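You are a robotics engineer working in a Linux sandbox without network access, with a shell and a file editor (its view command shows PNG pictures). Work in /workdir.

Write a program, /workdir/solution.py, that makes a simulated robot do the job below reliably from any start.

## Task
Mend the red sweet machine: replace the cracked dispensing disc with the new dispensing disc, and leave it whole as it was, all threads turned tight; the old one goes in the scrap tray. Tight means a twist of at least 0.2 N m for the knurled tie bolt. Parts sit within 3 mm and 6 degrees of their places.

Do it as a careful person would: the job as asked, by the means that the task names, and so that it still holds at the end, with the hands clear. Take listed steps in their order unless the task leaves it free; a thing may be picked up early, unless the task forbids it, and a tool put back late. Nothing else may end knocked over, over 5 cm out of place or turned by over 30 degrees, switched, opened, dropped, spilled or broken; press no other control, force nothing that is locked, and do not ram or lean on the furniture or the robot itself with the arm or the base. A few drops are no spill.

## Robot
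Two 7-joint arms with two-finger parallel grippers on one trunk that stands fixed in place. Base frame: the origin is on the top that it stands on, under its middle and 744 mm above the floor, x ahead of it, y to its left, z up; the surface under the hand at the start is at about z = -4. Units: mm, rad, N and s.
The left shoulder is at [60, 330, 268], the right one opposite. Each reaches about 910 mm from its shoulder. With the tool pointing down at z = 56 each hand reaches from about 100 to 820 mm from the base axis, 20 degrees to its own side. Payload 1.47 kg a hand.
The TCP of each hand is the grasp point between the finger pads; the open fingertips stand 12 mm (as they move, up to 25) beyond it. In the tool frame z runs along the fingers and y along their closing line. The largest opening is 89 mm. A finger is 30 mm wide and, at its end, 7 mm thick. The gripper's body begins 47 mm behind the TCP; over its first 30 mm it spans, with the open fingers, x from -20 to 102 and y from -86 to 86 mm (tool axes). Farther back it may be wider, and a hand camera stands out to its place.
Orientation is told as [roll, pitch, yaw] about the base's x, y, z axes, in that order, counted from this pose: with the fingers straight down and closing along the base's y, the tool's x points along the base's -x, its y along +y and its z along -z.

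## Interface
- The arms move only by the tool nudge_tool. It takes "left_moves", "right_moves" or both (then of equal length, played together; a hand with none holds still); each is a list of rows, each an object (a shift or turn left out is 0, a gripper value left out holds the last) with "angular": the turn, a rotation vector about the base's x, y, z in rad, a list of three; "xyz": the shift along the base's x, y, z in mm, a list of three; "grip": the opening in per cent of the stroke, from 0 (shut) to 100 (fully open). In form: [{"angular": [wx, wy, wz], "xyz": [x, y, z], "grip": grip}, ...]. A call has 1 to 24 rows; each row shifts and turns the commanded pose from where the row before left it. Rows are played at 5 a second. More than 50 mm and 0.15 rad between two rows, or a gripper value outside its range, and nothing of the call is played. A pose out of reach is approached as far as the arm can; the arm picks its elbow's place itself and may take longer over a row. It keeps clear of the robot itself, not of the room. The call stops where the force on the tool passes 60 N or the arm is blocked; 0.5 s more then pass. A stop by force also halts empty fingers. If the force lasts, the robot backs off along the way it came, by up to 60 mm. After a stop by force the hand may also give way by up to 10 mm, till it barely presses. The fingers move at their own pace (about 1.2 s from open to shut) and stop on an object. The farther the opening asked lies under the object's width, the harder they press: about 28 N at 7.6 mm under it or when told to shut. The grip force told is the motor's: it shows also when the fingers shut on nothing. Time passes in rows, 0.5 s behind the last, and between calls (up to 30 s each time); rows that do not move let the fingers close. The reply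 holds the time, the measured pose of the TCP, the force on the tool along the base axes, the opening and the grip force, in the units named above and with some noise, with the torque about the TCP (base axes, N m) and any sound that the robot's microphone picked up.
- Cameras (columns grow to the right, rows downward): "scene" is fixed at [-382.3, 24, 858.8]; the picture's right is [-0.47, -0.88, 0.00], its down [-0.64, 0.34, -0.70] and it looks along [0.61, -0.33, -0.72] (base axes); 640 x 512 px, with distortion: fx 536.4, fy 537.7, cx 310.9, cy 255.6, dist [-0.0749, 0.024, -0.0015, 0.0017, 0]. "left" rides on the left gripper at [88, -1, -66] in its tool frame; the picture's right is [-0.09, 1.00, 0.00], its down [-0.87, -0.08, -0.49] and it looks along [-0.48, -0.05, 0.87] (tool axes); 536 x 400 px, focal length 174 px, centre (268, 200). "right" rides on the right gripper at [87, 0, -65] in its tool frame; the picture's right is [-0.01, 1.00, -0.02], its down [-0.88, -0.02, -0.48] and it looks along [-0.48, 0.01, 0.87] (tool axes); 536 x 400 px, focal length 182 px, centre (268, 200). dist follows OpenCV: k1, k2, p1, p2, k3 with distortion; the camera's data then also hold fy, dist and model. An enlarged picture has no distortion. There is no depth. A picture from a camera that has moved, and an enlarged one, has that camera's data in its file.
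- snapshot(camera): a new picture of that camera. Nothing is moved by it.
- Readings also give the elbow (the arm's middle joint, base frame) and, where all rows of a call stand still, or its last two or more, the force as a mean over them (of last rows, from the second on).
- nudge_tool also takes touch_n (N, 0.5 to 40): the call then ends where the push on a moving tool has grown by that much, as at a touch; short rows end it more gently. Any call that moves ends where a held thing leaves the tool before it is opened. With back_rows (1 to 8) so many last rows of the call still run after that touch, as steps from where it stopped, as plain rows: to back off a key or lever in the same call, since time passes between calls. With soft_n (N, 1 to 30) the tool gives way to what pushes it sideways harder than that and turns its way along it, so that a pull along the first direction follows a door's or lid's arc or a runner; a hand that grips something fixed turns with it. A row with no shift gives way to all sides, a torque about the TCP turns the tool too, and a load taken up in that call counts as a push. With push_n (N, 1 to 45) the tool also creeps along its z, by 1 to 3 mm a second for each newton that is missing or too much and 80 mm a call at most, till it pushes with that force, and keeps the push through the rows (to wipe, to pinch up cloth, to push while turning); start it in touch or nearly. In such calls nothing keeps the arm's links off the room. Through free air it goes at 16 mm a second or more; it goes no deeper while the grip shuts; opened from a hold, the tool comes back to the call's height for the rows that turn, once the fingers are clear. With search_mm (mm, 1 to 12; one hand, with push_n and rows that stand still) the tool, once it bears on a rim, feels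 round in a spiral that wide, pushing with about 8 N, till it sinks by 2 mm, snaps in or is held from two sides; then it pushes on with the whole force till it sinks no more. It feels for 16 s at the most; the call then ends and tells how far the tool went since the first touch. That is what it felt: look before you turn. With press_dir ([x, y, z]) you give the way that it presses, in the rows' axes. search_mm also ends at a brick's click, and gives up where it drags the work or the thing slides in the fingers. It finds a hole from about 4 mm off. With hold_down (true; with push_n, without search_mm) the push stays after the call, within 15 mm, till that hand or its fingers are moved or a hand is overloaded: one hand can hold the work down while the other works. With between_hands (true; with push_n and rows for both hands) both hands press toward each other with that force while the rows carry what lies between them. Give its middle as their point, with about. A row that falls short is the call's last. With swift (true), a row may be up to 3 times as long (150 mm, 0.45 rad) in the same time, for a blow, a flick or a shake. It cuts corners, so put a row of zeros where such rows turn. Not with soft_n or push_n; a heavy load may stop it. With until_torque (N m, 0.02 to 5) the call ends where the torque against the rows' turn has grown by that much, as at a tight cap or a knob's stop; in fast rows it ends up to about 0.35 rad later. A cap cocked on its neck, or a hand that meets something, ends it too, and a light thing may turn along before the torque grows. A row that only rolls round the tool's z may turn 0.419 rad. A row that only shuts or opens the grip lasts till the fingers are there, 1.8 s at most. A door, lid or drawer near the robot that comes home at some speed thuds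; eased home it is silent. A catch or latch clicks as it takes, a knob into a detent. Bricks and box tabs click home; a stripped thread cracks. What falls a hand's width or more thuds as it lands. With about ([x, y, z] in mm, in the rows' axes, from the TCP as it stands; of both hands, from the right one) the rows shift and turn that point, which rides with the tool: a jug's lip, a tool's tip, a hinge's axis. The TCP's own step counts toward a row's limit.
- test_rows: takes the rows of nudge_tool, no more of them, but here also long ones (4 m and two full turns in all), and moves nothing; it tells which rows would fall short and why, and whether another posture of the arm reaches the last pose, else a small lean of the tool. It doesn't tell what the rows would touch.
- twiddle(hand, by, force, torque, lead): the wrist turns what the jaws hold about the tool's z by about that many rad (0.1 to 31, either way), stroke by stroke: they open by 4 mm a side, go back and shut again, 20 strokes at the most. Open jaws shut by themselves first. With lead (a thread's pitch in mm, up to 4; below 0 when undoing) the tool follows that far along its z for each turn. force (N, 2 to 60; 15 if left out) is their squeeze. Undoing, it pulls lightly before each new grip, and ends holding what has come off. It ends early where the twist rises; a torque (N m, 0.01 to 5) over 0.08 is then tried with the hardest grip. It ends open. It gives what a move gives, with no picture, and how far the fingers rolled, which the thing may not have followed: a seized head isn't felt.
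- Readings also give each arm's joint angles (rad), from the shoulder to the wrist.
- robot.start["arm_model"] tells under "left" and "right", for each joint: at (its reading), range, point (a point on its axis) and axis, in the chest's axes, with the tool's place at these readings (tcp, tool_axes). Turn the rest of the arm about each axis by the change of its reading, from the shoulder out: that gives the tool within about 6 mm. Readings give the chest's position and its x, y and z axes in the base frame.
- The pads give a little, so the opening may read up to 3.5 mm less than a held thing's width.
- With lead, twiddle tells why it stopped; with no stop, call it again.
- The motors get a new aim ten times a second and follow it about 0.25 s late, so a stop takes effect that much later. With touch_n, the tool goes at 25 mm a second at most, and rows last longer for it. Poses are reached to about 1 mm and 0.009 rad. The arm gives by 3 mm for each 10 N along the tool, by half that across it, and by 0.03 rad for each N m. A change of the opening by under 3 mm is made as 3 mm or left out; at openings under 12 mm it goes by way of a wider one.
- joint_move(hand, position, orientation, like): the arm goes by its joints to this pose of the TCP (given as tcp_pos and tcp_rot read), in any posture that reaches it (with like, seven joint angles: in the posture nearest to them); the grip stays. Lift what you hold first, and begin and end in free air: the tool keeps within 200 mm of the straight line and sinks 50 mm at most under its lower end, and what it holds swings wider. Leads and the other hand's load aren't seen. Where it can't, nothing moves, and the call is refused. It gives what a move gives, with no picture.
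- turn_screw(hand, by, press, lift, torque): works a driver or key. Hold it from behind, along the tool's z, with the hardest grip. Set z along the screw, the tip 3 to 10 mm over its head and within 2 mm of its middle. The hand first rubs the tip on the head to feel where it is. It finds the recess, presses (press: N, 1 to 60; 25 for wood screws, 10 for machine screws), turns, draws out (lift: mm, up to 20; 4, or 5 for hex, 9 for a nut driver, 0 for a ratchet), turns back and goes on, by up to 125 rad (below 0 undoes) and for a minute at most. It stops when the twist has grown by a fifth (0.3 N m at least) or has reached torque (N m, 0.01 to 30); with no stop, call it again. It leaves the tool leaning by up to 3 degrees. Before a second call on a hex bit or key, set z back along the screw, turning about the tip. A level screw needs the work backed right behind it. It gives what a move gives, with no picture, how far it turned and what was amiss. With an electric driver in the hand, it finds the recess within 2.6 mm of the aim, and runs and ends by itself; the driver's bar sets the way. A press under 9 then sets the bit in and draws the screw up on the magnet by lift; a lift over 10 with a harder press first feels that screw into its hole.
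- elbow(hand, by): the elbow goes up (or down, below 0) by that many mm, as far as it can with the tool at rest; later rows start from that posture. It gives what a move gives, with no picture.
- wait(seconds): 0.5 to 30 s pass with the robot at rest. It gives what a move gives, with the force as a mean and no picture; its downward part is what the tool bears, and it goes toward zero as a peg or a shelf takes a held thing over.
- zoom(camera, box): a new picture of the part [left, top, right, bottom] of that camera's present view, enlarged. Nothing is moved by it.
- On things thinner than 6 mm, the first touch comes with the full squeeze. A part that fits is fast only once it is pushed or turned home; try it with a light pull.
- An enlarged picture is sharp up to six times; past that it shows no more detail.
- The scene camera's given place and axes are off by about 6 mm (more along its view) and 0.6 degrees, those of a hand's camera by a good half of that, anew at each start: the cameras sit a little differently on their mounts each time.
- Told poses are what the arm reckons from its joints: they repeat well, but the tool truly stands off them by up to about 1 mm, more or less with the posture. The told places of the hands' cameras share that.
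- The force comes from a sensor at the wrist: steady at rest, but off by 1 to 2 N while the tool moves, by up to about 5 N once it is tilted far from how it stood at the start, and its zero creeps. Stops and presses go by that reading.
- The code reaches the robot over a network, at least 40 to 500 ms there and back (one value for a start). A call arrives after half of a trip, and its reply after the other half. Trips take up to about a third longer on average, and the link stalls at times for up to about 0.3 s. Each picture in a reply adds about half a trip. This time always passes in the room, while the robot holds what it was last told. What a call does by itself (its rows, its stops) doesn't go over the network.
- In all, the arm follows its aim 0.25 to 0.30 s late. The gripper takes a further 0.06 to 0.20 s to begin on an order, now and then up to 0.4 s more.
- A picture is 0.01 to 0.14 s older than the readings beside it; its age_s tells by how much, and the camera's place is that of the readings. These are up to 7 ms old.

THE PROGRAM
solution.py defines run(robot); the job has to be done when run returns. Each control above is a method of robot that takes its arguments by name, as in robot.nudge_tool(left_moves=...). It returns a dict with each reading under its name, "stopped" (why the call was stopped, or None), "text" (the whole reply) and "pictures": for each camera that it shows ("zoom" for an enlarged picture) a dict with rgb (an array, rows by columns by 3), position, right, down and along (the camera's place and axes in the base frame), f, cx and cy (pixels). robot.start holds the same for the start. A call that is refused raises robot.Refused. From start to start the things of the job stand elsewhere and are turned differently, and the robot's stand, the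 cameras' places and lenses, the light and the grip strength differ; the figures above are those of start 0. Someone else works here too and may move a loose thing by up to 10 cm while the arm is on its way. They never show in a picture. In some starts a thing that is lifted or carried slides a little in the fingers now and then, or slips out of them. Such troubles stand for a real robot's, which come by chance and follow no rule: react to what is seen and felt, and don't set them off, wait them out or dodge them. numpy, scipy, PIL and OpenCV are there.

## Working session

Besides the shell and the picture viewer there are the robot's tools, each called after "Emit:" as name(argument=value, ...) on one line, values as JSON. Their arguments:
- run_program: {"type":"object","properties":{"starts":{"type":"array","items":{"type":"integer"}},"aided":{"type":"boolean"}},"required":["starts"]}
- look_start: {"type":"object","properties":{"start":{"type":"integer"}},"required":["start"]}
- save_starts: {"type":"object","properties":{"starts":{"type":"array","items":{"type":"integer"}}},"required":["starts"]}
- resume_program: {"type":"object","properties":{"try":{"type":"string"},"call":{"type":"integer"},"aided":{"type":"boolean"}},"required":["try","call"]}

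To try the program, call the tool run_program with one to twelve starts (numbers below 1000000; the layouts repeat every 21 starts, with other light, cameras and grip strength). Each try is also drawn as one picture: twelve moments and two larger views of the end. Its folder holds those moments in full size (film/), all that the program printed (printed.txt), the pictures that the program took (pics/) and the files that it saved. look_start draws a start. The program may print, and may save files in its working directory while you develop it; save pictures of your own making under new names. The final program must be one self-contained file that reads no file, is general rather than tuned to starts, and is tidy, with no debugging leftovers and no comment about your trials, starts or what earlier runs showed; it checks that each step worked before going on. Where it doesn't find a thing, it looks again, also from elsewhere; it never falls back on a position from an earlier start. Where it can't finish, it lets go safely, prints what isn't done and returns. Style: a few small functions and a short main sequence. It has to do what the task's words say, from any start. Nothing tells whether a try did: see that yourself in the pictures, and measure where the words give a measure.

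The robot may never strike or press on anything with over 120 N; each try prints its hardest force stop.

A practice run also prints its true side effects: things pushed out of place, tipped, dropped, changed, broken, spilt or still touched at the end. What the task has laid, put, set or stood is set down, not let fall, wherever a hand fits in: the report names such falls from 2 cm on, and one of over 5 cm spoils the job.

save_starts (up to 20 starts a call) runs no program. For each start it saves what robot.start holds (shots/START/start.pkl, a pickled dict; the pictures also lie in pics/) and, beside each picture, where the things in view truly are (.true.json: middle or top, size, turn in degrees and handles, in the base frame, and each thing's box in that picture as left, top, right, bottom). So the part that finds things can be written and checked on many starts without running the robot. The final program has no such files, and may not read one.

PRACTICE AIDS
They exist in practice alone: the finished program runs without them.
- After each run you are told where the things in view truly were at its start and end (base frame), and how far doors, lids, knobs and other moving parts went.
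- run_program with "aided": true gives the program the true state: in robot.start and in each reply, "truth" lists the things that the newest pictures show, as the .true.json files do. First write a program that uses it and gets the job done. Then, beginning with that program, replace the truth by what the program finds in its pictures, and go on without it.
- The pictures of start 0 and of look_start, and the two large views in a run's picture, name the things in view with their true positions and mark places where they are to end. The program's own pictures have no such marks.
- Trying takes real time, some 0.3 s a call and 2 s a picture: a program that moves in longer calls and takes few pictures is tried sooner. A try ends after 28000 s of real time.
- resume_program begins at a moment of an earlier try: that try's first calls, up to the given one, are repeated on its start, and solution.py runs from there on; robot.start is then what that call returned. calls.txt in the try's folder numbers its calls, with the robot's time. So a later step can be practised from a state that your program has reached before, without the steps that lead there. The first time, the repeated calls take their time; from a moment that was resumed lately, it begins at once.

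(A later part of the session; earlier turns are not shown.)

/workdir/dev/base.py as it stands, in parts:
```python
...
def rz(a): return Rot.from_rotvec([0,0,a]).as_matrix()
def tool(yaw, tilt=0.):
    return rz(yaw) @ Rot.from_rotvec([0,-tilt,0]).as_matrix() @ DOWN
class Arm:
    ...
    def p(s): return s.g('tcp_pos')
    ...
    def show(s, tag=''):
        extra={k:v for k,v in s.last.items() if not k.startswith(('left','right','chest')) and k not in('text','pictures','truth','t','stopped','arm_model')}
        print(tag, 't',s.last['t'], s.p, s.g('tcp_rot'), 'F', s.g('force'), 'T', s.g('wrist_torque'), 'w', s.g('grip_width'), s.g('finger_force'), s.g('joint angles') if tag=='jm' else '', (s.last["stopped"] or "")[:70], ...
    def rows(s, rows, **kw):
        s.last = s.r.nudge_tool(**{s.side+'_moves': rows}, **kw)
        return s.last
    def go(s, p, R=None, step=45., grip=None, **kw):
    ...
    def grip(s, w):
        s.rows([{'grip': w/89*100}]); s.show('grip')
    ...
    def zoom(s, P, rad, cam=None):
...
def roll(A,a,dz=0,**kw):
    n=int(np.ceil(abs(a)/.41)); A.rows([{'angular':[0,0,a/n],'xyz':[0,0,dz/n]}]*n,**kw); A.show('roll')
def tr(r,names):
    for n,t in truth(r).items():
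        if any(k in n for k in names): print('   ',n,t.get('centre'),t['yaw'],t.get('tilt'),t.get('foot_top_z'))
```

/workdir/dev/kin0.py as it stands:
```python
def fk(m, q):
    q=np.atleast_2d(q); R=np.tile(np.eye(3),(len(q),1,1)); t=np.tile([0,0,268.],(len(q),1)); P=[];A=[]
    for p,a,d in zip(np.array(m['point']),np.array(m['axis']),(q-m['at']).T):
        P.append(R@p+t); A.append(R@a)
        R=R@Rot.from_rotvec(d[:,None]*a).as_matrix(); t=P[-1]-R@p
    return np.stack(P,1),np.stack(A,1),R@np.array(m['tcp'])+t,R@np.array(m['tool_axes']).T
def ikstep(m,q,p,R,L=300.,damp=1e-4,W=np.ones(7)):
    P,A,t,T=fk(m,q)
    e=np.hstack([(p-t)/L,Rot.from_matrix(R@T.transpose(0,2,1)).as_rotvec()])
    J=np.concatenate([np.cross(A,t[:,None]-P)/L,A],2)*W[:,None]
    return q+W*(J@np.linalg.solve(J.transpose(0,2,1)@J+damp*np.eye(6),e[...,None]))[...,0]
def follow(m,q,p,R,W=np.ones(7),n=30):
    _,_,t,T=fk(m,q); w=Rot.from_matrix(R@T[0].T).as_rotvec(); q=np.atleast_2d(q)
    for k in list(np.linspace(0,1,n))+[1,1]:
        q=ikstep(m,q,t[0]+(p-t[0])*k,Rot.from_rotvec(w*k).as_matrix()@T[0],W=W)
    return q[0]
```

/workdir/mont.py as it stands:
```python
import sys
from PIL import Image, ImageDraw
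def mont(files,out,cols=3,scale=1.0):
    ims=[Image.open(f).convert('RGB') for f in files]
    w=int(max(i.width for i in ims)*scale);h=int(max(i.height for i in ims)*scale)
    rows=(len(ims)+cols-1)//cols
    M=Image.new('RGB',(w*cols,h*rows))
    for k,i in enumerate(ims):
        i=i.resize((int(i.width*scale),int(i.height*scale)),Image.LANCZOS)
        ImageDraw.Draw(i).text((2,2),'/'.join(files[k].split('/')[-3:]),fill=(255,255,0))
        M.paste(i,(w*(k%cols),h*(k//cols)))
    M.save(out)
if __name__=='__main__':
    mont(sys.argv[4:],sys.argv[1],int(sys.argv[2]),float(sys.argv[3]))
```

```bash
cd /workdir; d=$(ls -d runs/* | tail -1); head -29 $d/printed.txt | cut -c1-150; tail -1 $d/calls.txt
```

```text
True
go t 232.0 [333.  -25.6 150.4] [0.004 0.002 2.522] F [ 0.1  0.3 -0.2] T [-0.03  0.02  0.  ] w 32.1 0.0   {}
go t 233.9 [333.4 -27.  118.5] [0.006 0.002 2.522] F [ 0.1  0.2 -0.4] T [-0.04  0.02  0.  ] w 32.1 0.1   {}
grip t 235.3 [333.3 -27.  118.7] [0.004 0.002 2.522] F [ 0.2  0.  -0.3] T [ 0.07 -0.02 -0.01] w 17.6 27.4   {}
    globe collar [304.0, -68.0, 91.0] 43.0 0 [74.0, 107.0]
go t 236.6 [333.2 -26.2 129.9] [0.002 0.002 2.522] F [ 0.1  0.1 -3. ] T [ 0.07 -0.05  0.  ] w 17.6 27.8   {}
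go t 237.6 [333.4 -25.8 141.3] [0.002 0.002 2.522] F [-0.3  0.  -2.8] T [ 0.07 -0.09  0.  ] w 17.6 27.7   {}
go t 239.6 [333.6 -26.9 200. ] [0.002 0.002 2.522] F [ 0.   0.  -2.5] T [ 0.08 -0.05  0.01] w 17.6 27.9   {}
    globe collar [304.0, -68.0, 172.0] 43.0 0 [155.0, 189.0]
go t 240.9 [333.2 -26.5 144.6] [0.002 0.002 2.522] F [ 0.  -0.3 -2.4] T [ 0.1  -0.05  0.02] w 18.1 27.7   {}
go t 243.1 [333.5 -26.3 118.2] [0.006 0.    2.522] F [-0.1 -0.3 -2.5] T [ 0.1  -0.05  0.02] w 17.6 27.4  stopped in row 1 (right hand): the force on t
grip t 244.3 [333.6 -26.3 118.3] [0.006 0.    2.522] F [ 0.  -0.2 -0.5] T [0.03 0.01 0.01] w 32.4 0.0   {}
go t 245.9 [333.4 -25.8 149.6] [0.006 0.002 2.522] F [ 0.   0.  -0.5] T [-0.02  0.    0.02] w 32.4 0.0   {}
go t 247.0 [340.8 -32.5 149.9] [-0.002 -0.002  2.318] F [-0.2  0.  -0.5] T [-0.01 -0.02  0.01] w 32.4 0.0   {}
go t 248.9 [340.6 -32.8 117.9] [-0.002 -0.002  2.318] F [ 0.1  0.  -0.4] T [0.   0.02 0.  ] w 32.4 0.0   {}
grip t 250.3 [340.6 -32.9 117.9] [-0.002 -0.002  2.32 ] F [ 0.4 -0.5 -0.4] T [0.04 0.02 0.03] w 17.6 28.1   {}
    globe collar [305.0, -67.0, 91.0] 45.0 0 [74.0, 107.0]
go t 251.5 [340.  -33.  130.2] [-0.005 -0.002  2.318] F [-0.1 -0.2 -2.7] T [ 0.08 -0.07  0.  ] w 17.6 27.5   {}
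go t 252.5 [341.  -32.6 141.8] [-0.004 -0.002  2.32 ] F [-0.2  0.1 -2.7] T [ 0.05 -0.09  0.01] w 17.6 27.7   {}
go t 254.3 [340.4 -32.7 200.1] [-0.004 -0.002  2.318] F [-0.1 -0.2 -2.8] T [ 0.11 -0.08  0.01] w 17.6 28.3   {}
    globe collar [304.0, -66.0, 173.0] 45.0 0 [156.0, 190.0]
go t 255.8 [342.4 -32.4 144.6] [-0.004 -0.002  2.318] F [-0.1 -0.3 -2.7] T [ 0.1  -0.08  0.01] w 17.6 28.0   {}
go t 257.8 [342.6 -32.6 117.7] [-0.004 -0.002  2.318] F [-0.3 -0.4 -2.5] T [ 0.09 -0.07  0.01] w 17.3 27.4  stopped in row 1 (right hand): the force o
    sweet machine body [311.0, -73.0, 48.0] 44.0 0 [-9.0, 104.0]
    globe collar [307.0, -66.0, 91.0] 44.0 0 [74.0, 107.0]
go t 259.2 [342.7 -32.9 145.3] [-0.005 -0.002  2.318] F [ 0.  -0.1 -2.6] T [ 0.08 -0.07  0.01] w 17.3 28.0   {}
go t 260.0 [340.3 -29.4 145.3] [-0.005 -0.002  2.32 ] F [-0.1 -0.1 -2.6] T [ 0.09 -0.1   0.02] w 17.3 27.5   {}
go t 262.1 [340.4 -31.4 117.9] [-0.002  0.     2.32 ] F [ 0.1 -3.8 -1.2] T [ 0.02 -0.08  0.05] w 17.3 28.1  stopped in row 1 (right hand): the force o
    sweet machine body [311.0, -73.0, 48.0] 44.0 0 [-9.0, 104.0]
128 273.7 s zoom
```

```bash
cd /workdir && cat >> dev/base.py <<'EOF'
def quiet(A,*a,**k):
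    s=A.show; A.show=lambda *x:None
    A.go(*a,**k); A.show=s
    if A.last['stopped']: A.show('STOP')
def park(A,q,z,w):
    quiet(A,[*q,A.p[2]]); quiet(A,[*q,z+10]); A.go([*q,z-8],touch_n=3); A.rows([{'grip':w/.89}]); quiet(A,[*q,220])
EOF
cat dev/base.py dev/kin0.py dev/model10.py > solution.py; cat >> solution.py <<'EOF'
def run(robot):
    A=Arm(robot,'right'); L=Arm(robot,'left'); t0=time.time()
    c=np.array([304.7,-66.3])
    park(A,np.array([600,-310])+[36,33],35,32)
    Y=np.radians(44)+np.pi
    e=np.array([np.cos(Y),np.sin(Y)]); ey=np.array([-np.sin(Y),np.cos(Y)])
    g=c+30*ey
    quiet(A,[*g,200],tool(Y),grip=25); quiet(A,[*g,140])
    A.go([*g,103.5+25],touch_n=2)
    A.grip(0)
    quiet(A,[*g,160],step=10)
    A.zoom([*c,115],60)
    for dx,dy,da in((0,0,0),(2,0,0),(0,-3,0),(0,0,3),(0,0,-5)):
        gg=c+[dx,dy]+30*(rz(np.radians(da))[:2,:2]@ey)
        quiet(A,[*gg,150],tool(Y+np.radians(da))); A.go([*gg,122],touch_n=5)
        quiet(A,[*A.p[:2],150],step=10)
    quiet(A,[*g,220],tool(Y))
    park(A,np.array([598,-175])+30*ey,32,25)
    quiet(A,[*c,200],grip=38); quiet(A,[*c,130]); A.go([*c,89+25],touch_n=2); A.grip(15); quiet(A,[*c,160],step=10); A.zoom([*c,125],60)
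    for dx,dy in((0,0),(2,0),(0,-3),(-4,0)):
        gg=c+[dx,dy]
        quiet(A,[*gg,150]); A.go([*gg,108],touch_n=5)
        quiet(A,[*A.p[:2],150],step=10)
    quiet(A,[*(c-20*e),260]); A.zoom([*c,90],60)
    quiet(A,[*(c+60*e+80*ey),200]); A.zoom([*c,90],60)
    L.zoom([*c,95],40)
    quiet(A,[*c,200]); quiet(A,[*c,150]); A.go([*c,108],touch_n=5); A.grip(38); quiet(A,[*c,220])
    for q,n in(([598,-175],'plate'),([600,-310],'collar'),([480,-39],'globe'),([469,-201],'lid')):
        q=np.array(q); h={'globe':45}.get(n,5)
        quiet(A,[*(q+70*e),150+h]); tr(A.zoom([*q,h],80),[n])
        quiet(A,[*(q-30*e),130+h]); A.zoom([*q,h],80)
    print(time.time()-t0)
EOF
```

```text
(no output)
```

Emit:
resume_program(try="runs/010_start10", call=126, aided=true)

```text
start 10: the program ran to its end; ended at 372 s after 89 calls; force stops 0; side effects: none; picture: runs/011_start10/film.png
truly, at the start (base frame, mm): sweet machine body middle [311.0, -73.0, 48.0], turned 44.0 degrees; new dispensing disc middle [308.0, 145.0, 5.0], turned -172.0 degrees; brush plate middle [305.0, -67.0, 100.0], turned 44.0 degrees; globe collar middle [305.0, -67.0, 91.0], turned 44.0 degrees; sweet machine globe middle [305.0, -67.0, 140.0], turned 44.0 degrees; sweet machine lid middle [305.0, -67.0, 194.0], turned 44.0 degrees; knurled tie bolt middle [305.0, -67.0, 159.0], turned 44.0 degrees; cracked dispensing disc middle [305.0, -67.0, 88.0], turned 44.0 degrees; gum scrap top [116.0, 107.0, -5.0], turned 120.0 degrees
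truly, at the end (base frame, mm): sweet machine body middle [311.0, -73.0, 48.0], turned 44.0 degrees; new dispensing disc middle [308.0, 145.0, 5.0], turned -172.0 degrees; brush plate middle [599.0, -175.0, 3.0], turned 44.0 degrees; globe collar middle [601.0, -311.0, 7.0], turned 43.0 degrees; sweet machine globe middle [480.0, -39.0, 32.0], turned 42.0 degrees; sweet machine lid middle [469.0, -201.0, 10.0], turned 46.0 degrees; knurled tie bolt middle [221.0, 213.0, 64.0], turned 156.0 degrees; cracked dispensing disc middle [305.0, -67.0, 88.0], turned 44.0 degrees; gum scrap top [116.0, 107.0, -5.0], turned 120.0 degrees; bolt stand middle [220.0, 213.0, 20.0], turned 129.0 degrees; scrap tray middle [116.0, 107.0, 5.0], turned 120.0 degrees; leaflet middle [431.0, -544.0, 120.0], turned 121.0 degrees
ight hand): the force on the tool changed by as muc {}
go t 296.4 [327.5 -87.4 142.7] [-0.002 -0.002 -2.372] F [ 0.3 -0.1 -0.7] T [0.01 0.05 0.  ] w 16.7 28.2  stopped in row 1 (right hand): the force on the tool changed by as muc {}
go t 299.3 [325.9 -90.7 142.9] [-0.003 -0.001 -2.372] F [ 0.4 -0.4  0. ] T [0.05 0.05 0.01] w 16.7 27.4  stopped in row 1 (right hand): the force on the tool changed by as muc {}
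go t 302.2 [326.7 -86.6 143.2] [-0.001 -0.002 -2.328] F [ 0.3 -0.2 -0.6] T [0.   0.04 0.01] w 16.7 27.9  stopped in row 1 (right hand): the force on the tool changed by as muc {}
go t 305.1 [324.6 -89.8 142.6] [-0.002 -0.002 -2.461] F [ 0.2 -0.4 -0.8] T [0.06 0.03 0.02] w 16.7 28.1  stopped in row 1 (right hand): the force on the tool changed by as muc {}
go t 311.9 [ 619.2 -196.    32.9] [ 0.002  0.003 -2.372] F [0.1 0.  0.2] T [0.   0.04 0.01] w 16.7 27.6  stopped in row 1 (right hand): the force on the tool changed by as muc {}
go t 320.9 [304.  -66.  114.2] [ 0.003  0.005 -2.372] F [ 0.1 -0.3 -0.7] T [0.05 0.01 0.01] w 37.5 0.1   {}
grip t 322.4 [304.5 -66.4 114.3] [ 0.005  0.005 -2.372] F [ 2.2 -1.6 -0.6] T [-0.01  0.    0.  ] w 23.5 23.5   {}
go t 327.5 [304.8 -66.8 114. ] [ 0.003  0.005 -2.37 ] F [-0.2 -0.3 -0.1] T [0.14 0.02 0.02] w 23.5 23.6  stopped in row 1 (right hand): the force on the tool changed by as muc {}
go t 332.2 [305.9 -66.4 113.9] [ 0.002  0.004 -2.372] F [-0.4 -0.1 -0.1] T [0.02 0.13 0.01] w 23.5 23.8  stopped in row 1 (right hand): the force on the tool changed by as muc {}
go t 335.6 [304.3 -70.4 144.4] [ 0.003  0.005 -2.372] F [ 0.  -0.2 -1.3] T [0.05 0.   0.02] w 23.5 23.4  stopped in row 1 (right hand): the force on the tool changed by as muc {}
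go t 338.5 [300.8 -65.9 144.1] [ 0.005  0.005 -2.372] F [-0.2 -0.5  0. ] T [-0.01  0.01  0.01] w 23.5 23.5  stopped in row 1 (right hand): the force on the tool changed by as muc {}
go t 349.6 [305.2 -65.7 113.8] [ 0.003  0.007 -2.372] F [ 0.  -0.5  0.3] T [0.07 0.03 0.01] w 23.5 23.2  stopped in row 1 (right hand): the force on the tool changed by as muc {}
grip t 350.8 [303.9 -66.4 113.9] [ 0.003  0.007 -2.37 ] F [-0.1 -0.4 -0.6] T [0.06 0.   0.01] w 38.1 0.0   {}
    brush plate [599.0, -175.0, 3.0] 44.0 0 [-9.0, 16.0]
    globe collar [601.0, -311.0, 7.0] 43.0 0 [-9.0, 24.0]
    globe collar [601.0, -311.0, 7.0] 43.0 0 [-9.0, 24.0]
    sweet machine globe [480.0, -39.0, 32.0] 42.0 0 [-9.0, 74.0]
    sweet machine lid [469.0, -201.0, 10.0] 46.0 0 [-9.0, 29.0]
131.6187162399292
```

```bash
cd /workdir; d=$(ls -d runs/* | tail -1); head -8 $d/printed.txt | cut -c1-130; tail -1 $d/calls.txt;  python3 mont.py /tmp/a.png 5 0.74 $(ls $d/pics/*zoom*.png | tail -13)
```

```text
go t 278.8 [ 636.3 -276.5   34.5] [ 0.    -0.004  2.322] F [ 0.2  0.  -2.5] T [ 0.06 -0.04  0.01] w 17.3 28.0  stopped in row 1 (r
go t 287.6 [325.3 -87.7 128.9] [-0.002  0.    -2.374] F [ 0.1 -0.3 -0.3] T [0.05 0.01 0.02] w 24.8 0.1   {}
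grip t 288.8 [325.3 -87.8 128.7] [-0.002  0.    -2.374] F [ 0.   0.  -0.3] T [-0.01 -0.01  0.01] w 16.7 27.9   {}
go t 293.1 [325.8 -87.5 128.7] [-0.002  0.    -2.372] F [-0.3 -0.4  0.2] T [0.01 0.04 0.02] w 16.7 28.2  stopped in row 1 (right h
go t 296.4 [327.5 -87.4 142.7] [-0.002 -0.002 -2.372] F [ 0.3 -0.1 -0.7] T [0.01 0.05 0.  ] w 16.7 28.2  stopped in row 1 (right h
go t 299.3 [325.9 -90.7 142.9] [-0.003 -0.001 -2.372] F [ 0.4 -0.4  0. ] T [0.05 0.05 0.01] w 16.7 27.4  stopped in row 1 (right h
go t 302.2 [326.7 -86.6 143.2] [-0.001 -0.002 -2.328] F [ 0.3 -0.2 -0.6] T [0.   0.04 0.01] w 16.7 27.9  stopped in row 1 (right h
go t 305.1 [324.6 -89.8 142.6] [-0.002 -0.002 -2.461] F [ 0.2 -0.4 -0.8] T [0.06 0.03 0.02] w 16.7 28.1  stopped in row 1 (right h
215 371.4 s zoom
```

View /tmp/a.png

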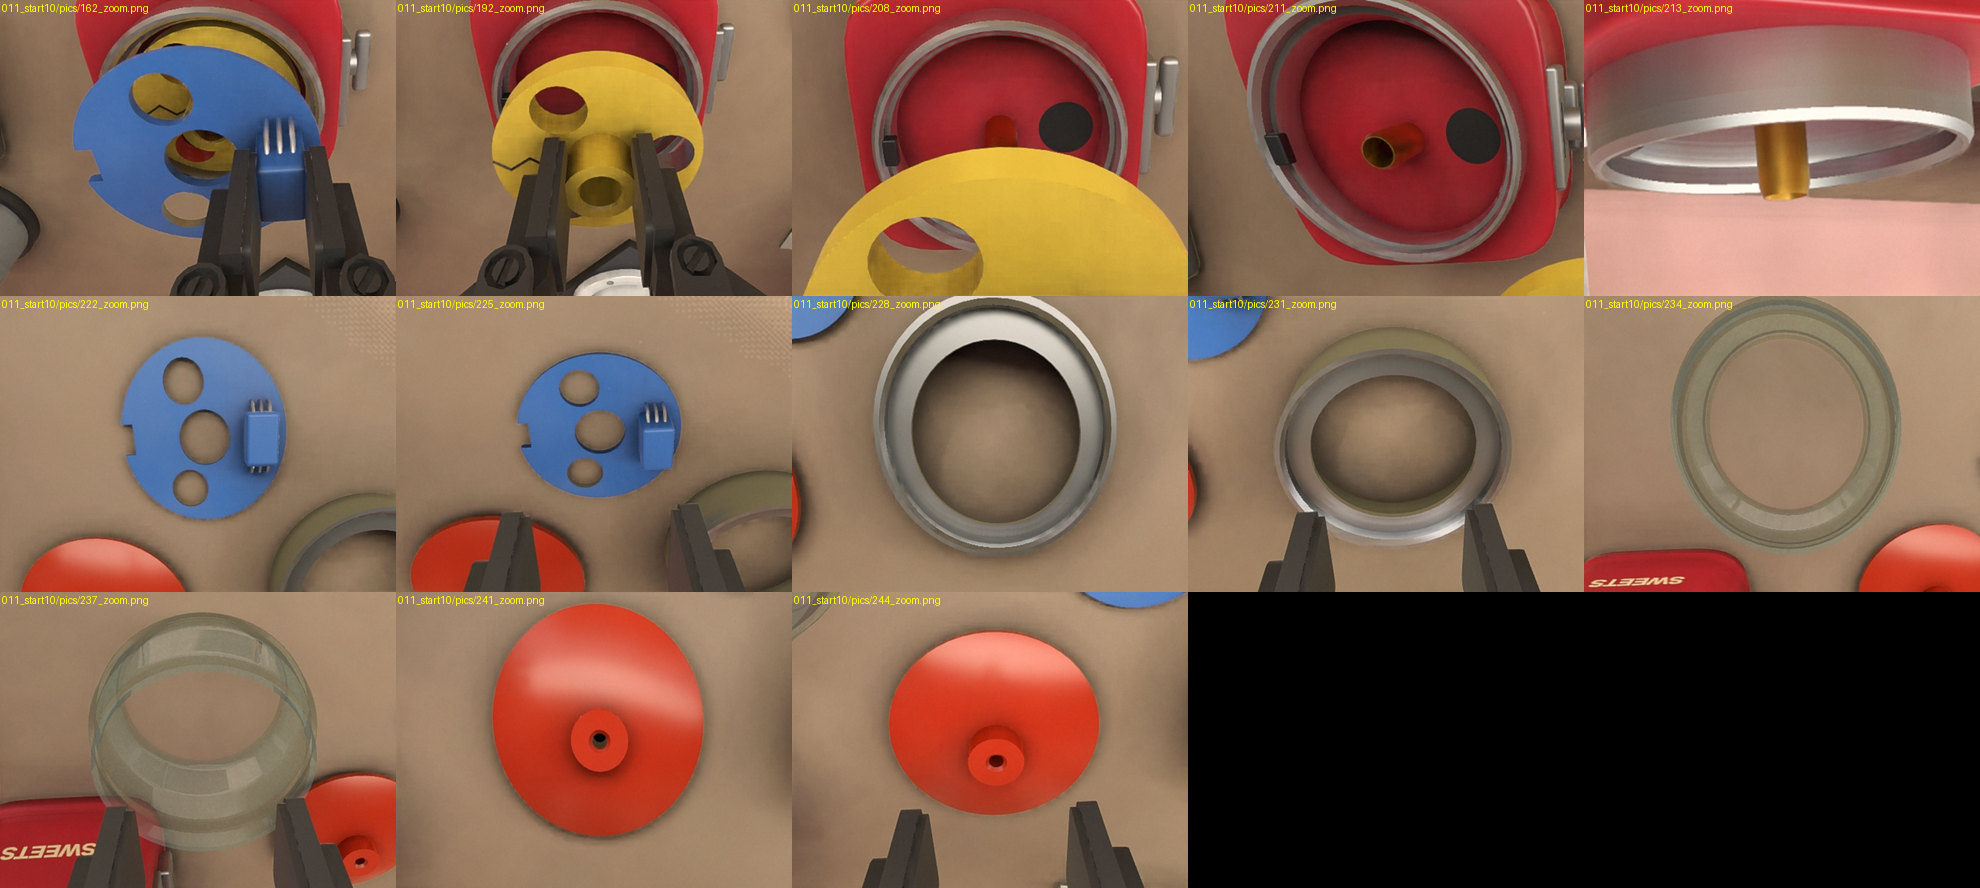

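```bash
cd /workdir && sed -i 's/(s.last\["stopped"\] or "")\[:70\]/(s.last["stopped"] or "")[30:52]/' dev/base.py && cat >> dev/base.py <<'EOF'
def fetch(A,q,z,w,Y,h=220):
    quiet(A,[*q,A.p[2]],tool(Y),grip=w); quiet(A,[*q,z+20]); quiet(A,[*q,z],touch_n=3); A.rows([{'grip':0}]); quiet(A,[*q,h])
EOF
cat dev/base.py dev/kin0.py dev/model10.py > solution.py; cat >> solution.py <<'EOF'
def run(robot):
    A=Arm(robot,'right'); L=Arm(robot,'left'); t0=time.time()
    c=np.array([304.7,-66.4])
    Y=np.radians(44)+np.pi
    e=np.array([np.cos(Y),np.sin(Y)]); ey=np.array([-np.sin(Y),np.cos(Y)])
    quiet(A,[*A.p[:2],220])
    fetch(A,np.array([598,-175])+30*ey,32.5,25,Y)
    g=c+30*ey
    for d in((0,0),(1,0),(-1,0),(0,1),(0,-1)):
        quiet(A,[*(g+d),A.p[2]+3]); quiet(A,[*(g+d),148]); A.go([*(g+d),122],touch_n=3)
        if A.p[2]<130: break
    A.grip(25); quiet(A,[*g,220])
    fetch(A,[636.3,-276.5],34.5,32,2.322); quiet(A,[340.7,-33,220]); quiet(A,[340.7,-33,145]); A.go([340.7,-33,112],touch_n=4); A.rows([{'grip':36}]); quiet(A,[340.7,-33,220])
    fetch(A,[515.3,-75.3],90,25,-2.344,260); g=np.array([515.3-480,-75.3+39])+c; quiet(A,[*g,260])
    for d in((3,0),(0,-4),(0,0)):
        quiet(A,[*(g+d),215]); A.go([*(g+d),192],touch_n=4); tr(robot.snapshot(camera='right'),['machine globe'])
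    A.rows([{'grip':28}]); quiet(A,[*g,300])
    fetch(A,[469,-201],43,45,Y,300); quiet(A,[*c,300])
    for d in((3,0),(0,-4),(0,0)):
        quiet(A,[*(c+d),240]); A.go([*(c+d),220],touch_n=4); tr(robot.snapshot(camera='right'),['lid'])
    A.rows([{'grip':50}]); quiet(A,[*c,400])
    quiet(L,L.p+[50,120,100])
    fetch(A,[221,213],145,45,Y,400); quiet(A,[*c,400]); quiet(A,[*c,370]); tr(A.zoom([*c,213],25),['bolt','lid'])
    A.go([*c,240],touch_n=3)
    A.rows([{'grip':45}])
    for i in range(10):
        roll(A,A.g('joint angles')[6]+2.2); A.rows([{'grip':0}])
        if i==0: A.rows([{'xyz':[0,0,-1]}])
        roll(A,-4.8,-.76,until_torque=.12)
        if A.last['stopped']: print(A.last['stopped']); break
    A.rows([{'angular':[0,0,-.04]}]*24,until_torque=.2); A.show(); print(A.last['stopped'])
    A.grip(45)
    print(time.time()-t0)
EOF
```

```text
(no output)
```

Emit:
resume_program(try="runs/011_start10", call=213, aided=true)

```text
start 10: the program ran to its end; ended at 562 s after 112 calls; force stops 1, the hardest at 60 N; side effects: the hand isn't clear of gum bolt; picture: runs/012_start10/film.png
truly, at the start (base frame, mm): sweet machine body middle [311.0, -73.0, 48.0], turned 44.0 degrees; new dispensing disc middle [308.0, 145.0, 5.0], turned -172.0 degrees; brush plate middle [305.0, -67.0, 100.0], turned 44.0 degrees; globe collar middle [305.0, -67.0, 91.0], turned 44.0 degrees; sweet machine globe middle [305.0, -67.0, 140.0], turned 44.0 degrees; sweet machine lid middle [305.0, -67.0, 194.0], turned 44.0 degrees; knurled tie bolt middle [305.0, -67.0, 159.0], turned 44.0 degrees; cracked dispensing disc middle [305.0, -67.0, 88.0], turned 44.0 degrees; gum scrap top [116.0, 107.0, -5.0], turned 120.0 degrees
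truly, at the end (base frame, mm): sweet machine body middle [313.0, -70.0, 48.0], turned 45.0 degrees; new dispensing disc middle [308.0, 145.0, 5.0], turned -172.0 degrees; brush plate middle [308.0, -64.0, 100.0], turned 47.0 degrees; globe collar middle [602.0, -308.0, 7.0], turned 42.0 degrees; sweet machine globe middle [307.0, -64.0, 116.0], turned 44.0 degrees; sweet machine lid middle [308.0, -64.0, 170.0], turned 44.0 degrees; knurled tie bolt middle [307.0, -64.0, 164.0], turned -176.0 degrees; cracked dispensing disc middle [307.0, -64.0, 88.0], turned 45.0 degrees; gum scrap top [116.0, 107.0, -5.0], turned 120.0 degrees; scrap tray middle [116.0, 107.0, 5.0], turned 120.0 degrees; bolt stand middle [219.0, 212.0, 20.0], turned 129.0 degrees
 '1, the hardest at 60 N'}
roll t 508.6 [304.9 -63.5 245.3] [ 0.003  0.    -0.253] F [-2.3  3.   6. ] T [0.14 0.1  0.  ] w 29.2 28.1   {'stops so far': '1, the hardest at 60 N'}
roll t 512.5 [305.9 -65.8 244. ] [-0.005 -0.009  1.234] F [-1.  -1.3  8.5] T [-0.03 -0.08  0.04] w 29.2 27.6   {'stops so far': '1, the hardest at 60 N'}
roll t 515.5 [305.  -63.5 244.8] [ 0.004 -0.002 -0.26 ] F [-2.8  2.9  7.6] T [ 0.14  0.08 -0.02] w 29.2 28.3   {'stops so far': '1, the hardest at 60 N'}
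roll t 519.5 [306.1 -65.4 243.8] [-0.009 -0.009  1.225] F [ 0.4 -1.7  7.8] T [-0.05 -0.08  0.03] w 29.2 27.7   {'stops so far': '1, the hardest at 60 N'}
roll t 522.5 [305.3 -63.6 244.3] [ 0.007  0.    -0.257] F [-3.9  2.5  9.4] T [ 0.04  0.08 -0.02] w 29.2 27.7   {'stops so far': '1, the hardest at 60 N'}
roll t 526.4 [306.1 -65.5 243.3] [-0.009 -0.007  1.225] F [-2.2 -1.7 10.5] T [-0.02 -0.06  0.03] w 29.2 28.1   {'stops so far': '1, the hardest at 60 N'}
roll t 529.4 [305.1 -64.  243.9] [ 0.005 -0.007 -0.253] F [-0.9  2.5 10.4] T [-0.03  0.08 -0.02] w 29.2 27.9   {'stops so far': '1, the hardest at 60 N'}
roll t 534.0 [306.3 -65.5 242.8] [-0.007 -0.009  1.237] F [-1.6 -2.4 12.4] T [-0.08  0.03  0.03] w 29.2 27.8   {'stops so far': '1, the hardest at 60 N'}
roll t 537.0 [305.4 -63.7 243.4] [ 0.009  0.    -0.264] F [-1.9  1.1 13.5] T [-0.06  0.18 -0.02] w 29.2 27.7   {'stops so far': '1, the hardest at 60 N'}
roll t 541.2 [306.1 -65.4 242.4] [-0.007 -0.011  1.222] F [-2.8 -3.4 14.1] T [-0.07  0.02  0.03] w 29.2 27.5   {'stops so far': '1, the hardest at 60 N'}
roll t 544.3 [305.4 -63.8 242.8] [ 0.009 -0.002 -0.258] F [-1.6  1.3 12.9] T [ 0.01  0.17 -0.01] w 29.2 28.2   {'stops so far': '1, the hardest at 60 N'}
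roll t 548.1 [306.  -65.4 241.8] [-0.007 -0.01   1.225] F [-2.9 -3.2 14.4] T [-0.1   0.02  0.04] w 29.2 28.0   {'stops so far': '1, the hardest at 60 N'}
roll t 551.1 [305.7 -63.9 242.1] [ 0.007 -0.002 -0.255] F [-2.5  1.1 14.3] T [-0.08  0.17 -0.02] w 29.2 27.8   {'stops so far': '1, the hardest at 60 N'}
roll t 554.9 [306.3 -65.2 241.2] [-0.007 -0.007  1.229] F [-3.1 -4.2 16. ] T [-0.04 -0.04  0.02] w 29.2 27.6   {'stops so far': '1, the hardest at 60 N'}
 t 560.4 [305.5 -64.3 240.1] [ 0.    -0.009  0.278] F [-4.1 -0.4 15. ] T [0.12 0.2  0.02] w 29.2 27.5   {'stops so far': '1, the hardest at 60 N'}
None
grip t 562.0 [305.5 -64.2 240.2] [ 0.    -0.009  0.278] F [ 0.3 -0.1 -0.4] T [0.02 0.05 0.01] w 44.3 0.0   {'stops so far': '1, the hardest at 60 N'}
355.7468469142914
```

```bash
cd /workdir; d=$(ls -d runs/* | tail -1); head -22 $d/printed.txt | cut -c1-140; tail -1 $d/calls.txt
```

```text
go t 383.9 [326.  -87.9 136.4] [ 0.004  0.    -2.372] F [ 0.  -0.5  0.3] T [0.03 0.04 0.01] w 0.0 22.0   the force on the tool {'stops so fa
go t 387.7 [326.7 -88.4 136.3] [ 0.004  0.    -2.372] F [-0.3 -0.5  0.7] T [0.   0.04 0.01] w 0.0 22.7   the force on the tool {'stops so fa
go t 390.9 [324.3 -88.1 136.6] [ 0.004  0.    -2.372] F [-0.2 -0.6  0.2] T [ 0.04 -0.01  0.01] w 0.0 22.4   the force on the tool {'stops so
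go t 394.1 [325.4 -86.6 136.7] [ 0.004  0.    -2.372] F [-0.3 -0.8  0.4] T [0.04 0.   0.01] w 0.0 22.3   the force on the tool {'stops so fa
go t 397.2 [325.5 -88.9 136.6] [ 0.004  0.002 -2.372] F [-0.2 -0.6  0.2] T [ 0.07 -0.01  0.  ] w 0.0 22.1   the force on the tool {'stops so
grip t 398.6 [325.4 -88.9 136.5] [ 0.004  0.002 -2.372] F [-0.1 -0.2 -0.3] T [0.03 0.   0.02] w 24.8 0.0   {'stops so far': '1, the hardest 
STOP t 408.2 [ 635.3 -276.2  153.7] [ 0.    -0.004  2.321] F [-0.3 -0.4 -0.4] T [ 0.07 -0.03  0.01] w 0.0 23.1   the held thing left t {'sto
go t 413.8 [341.2 -32.7 120. ] [ 0.    -0.002  2.321] F [-0.6 -0.8  0.9] T [ 0.06 -0.05  0.  ] w 0.0 22.4   the force on the tool {'stops so
go t 430.6 [ 342.8 -102.5  192.2] [ 0.    -0.003 -2.339] F [-0.7 -0.2 -1.3] T [0.01 0.05 0.04] w 3.5 26.1   {'stops so far': '1, the hardest
    sweet machine globe [306.0, -67.0, 135.0] 44.0 0 [93.0, 177.0]
go t 433.1 [ 340.5 -106.4  193.9] [ 0.     0.007 -2.341] F [ 0.3 -0.7  2.4] T [ 0.21 -0.11 -0.02] w 3.5 25.8   {'stops so far': '1, the hard
    sweet machine globe [304.0, -70.0, 137.0] 44.0 0 [94.0, 179.0]
go t 435.6 [ 340.6 -102.6  192.1] [ 0.002  0.003 -2.34 ] F [ 0.5  0.6 -1. ] T [ 0.1  -0.08 -0.02] w 3.5 25.4   {'stops so far': '1, the hard
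    sweet machine globe [305.0, -67.0, 135.0] 44.0 0 [93.0, 177.0]
go t 452.9 [307.7 -66.3 219.9] [ 0.004  0.    -2.374] F [ 0.  -0.1 -1.4] T [0.01 0.01 0.  ] w 25.1 28.3   {'stops so far': '1, the hardest a
    sweet machine lid [309.0, -66.0, 186.0] 44.0 0 [167.0, 206.0]
go t 456.1 [304.3 -69.6 220. ] [ 0.004  0.    -2.374] F [-0.1 -0.3 -1. ] T [ 0.04 -0.01  0.  ] w 25.1 28.1   {'stops so far': '1, the hardes
    sweet machine lid [305.0, -69.0, 186.0] 44.0 0 [167.0, 205.0]
go t 458.4 [304.7 -66.4 219.8] [ 0.004  0.    -2.374] F [-0.3  0.  -1.2] T [-0.02 -0.03  0.01] w 25.1 27.6   {'stops so far': '1, the hardes
    sweet machine lid [306.0, -66.0, 187.0] 44.0 0 [167.0, 206.0]
    sweet machine lid [305.0, -67.0, 170.0] 43.0 0 [150.0, 189.0]
    knurled tie bolt [305.0, -66.0, 290.0] 156.0 2 [220.0, 361.0]
325 562.0 s nudge_tool
```

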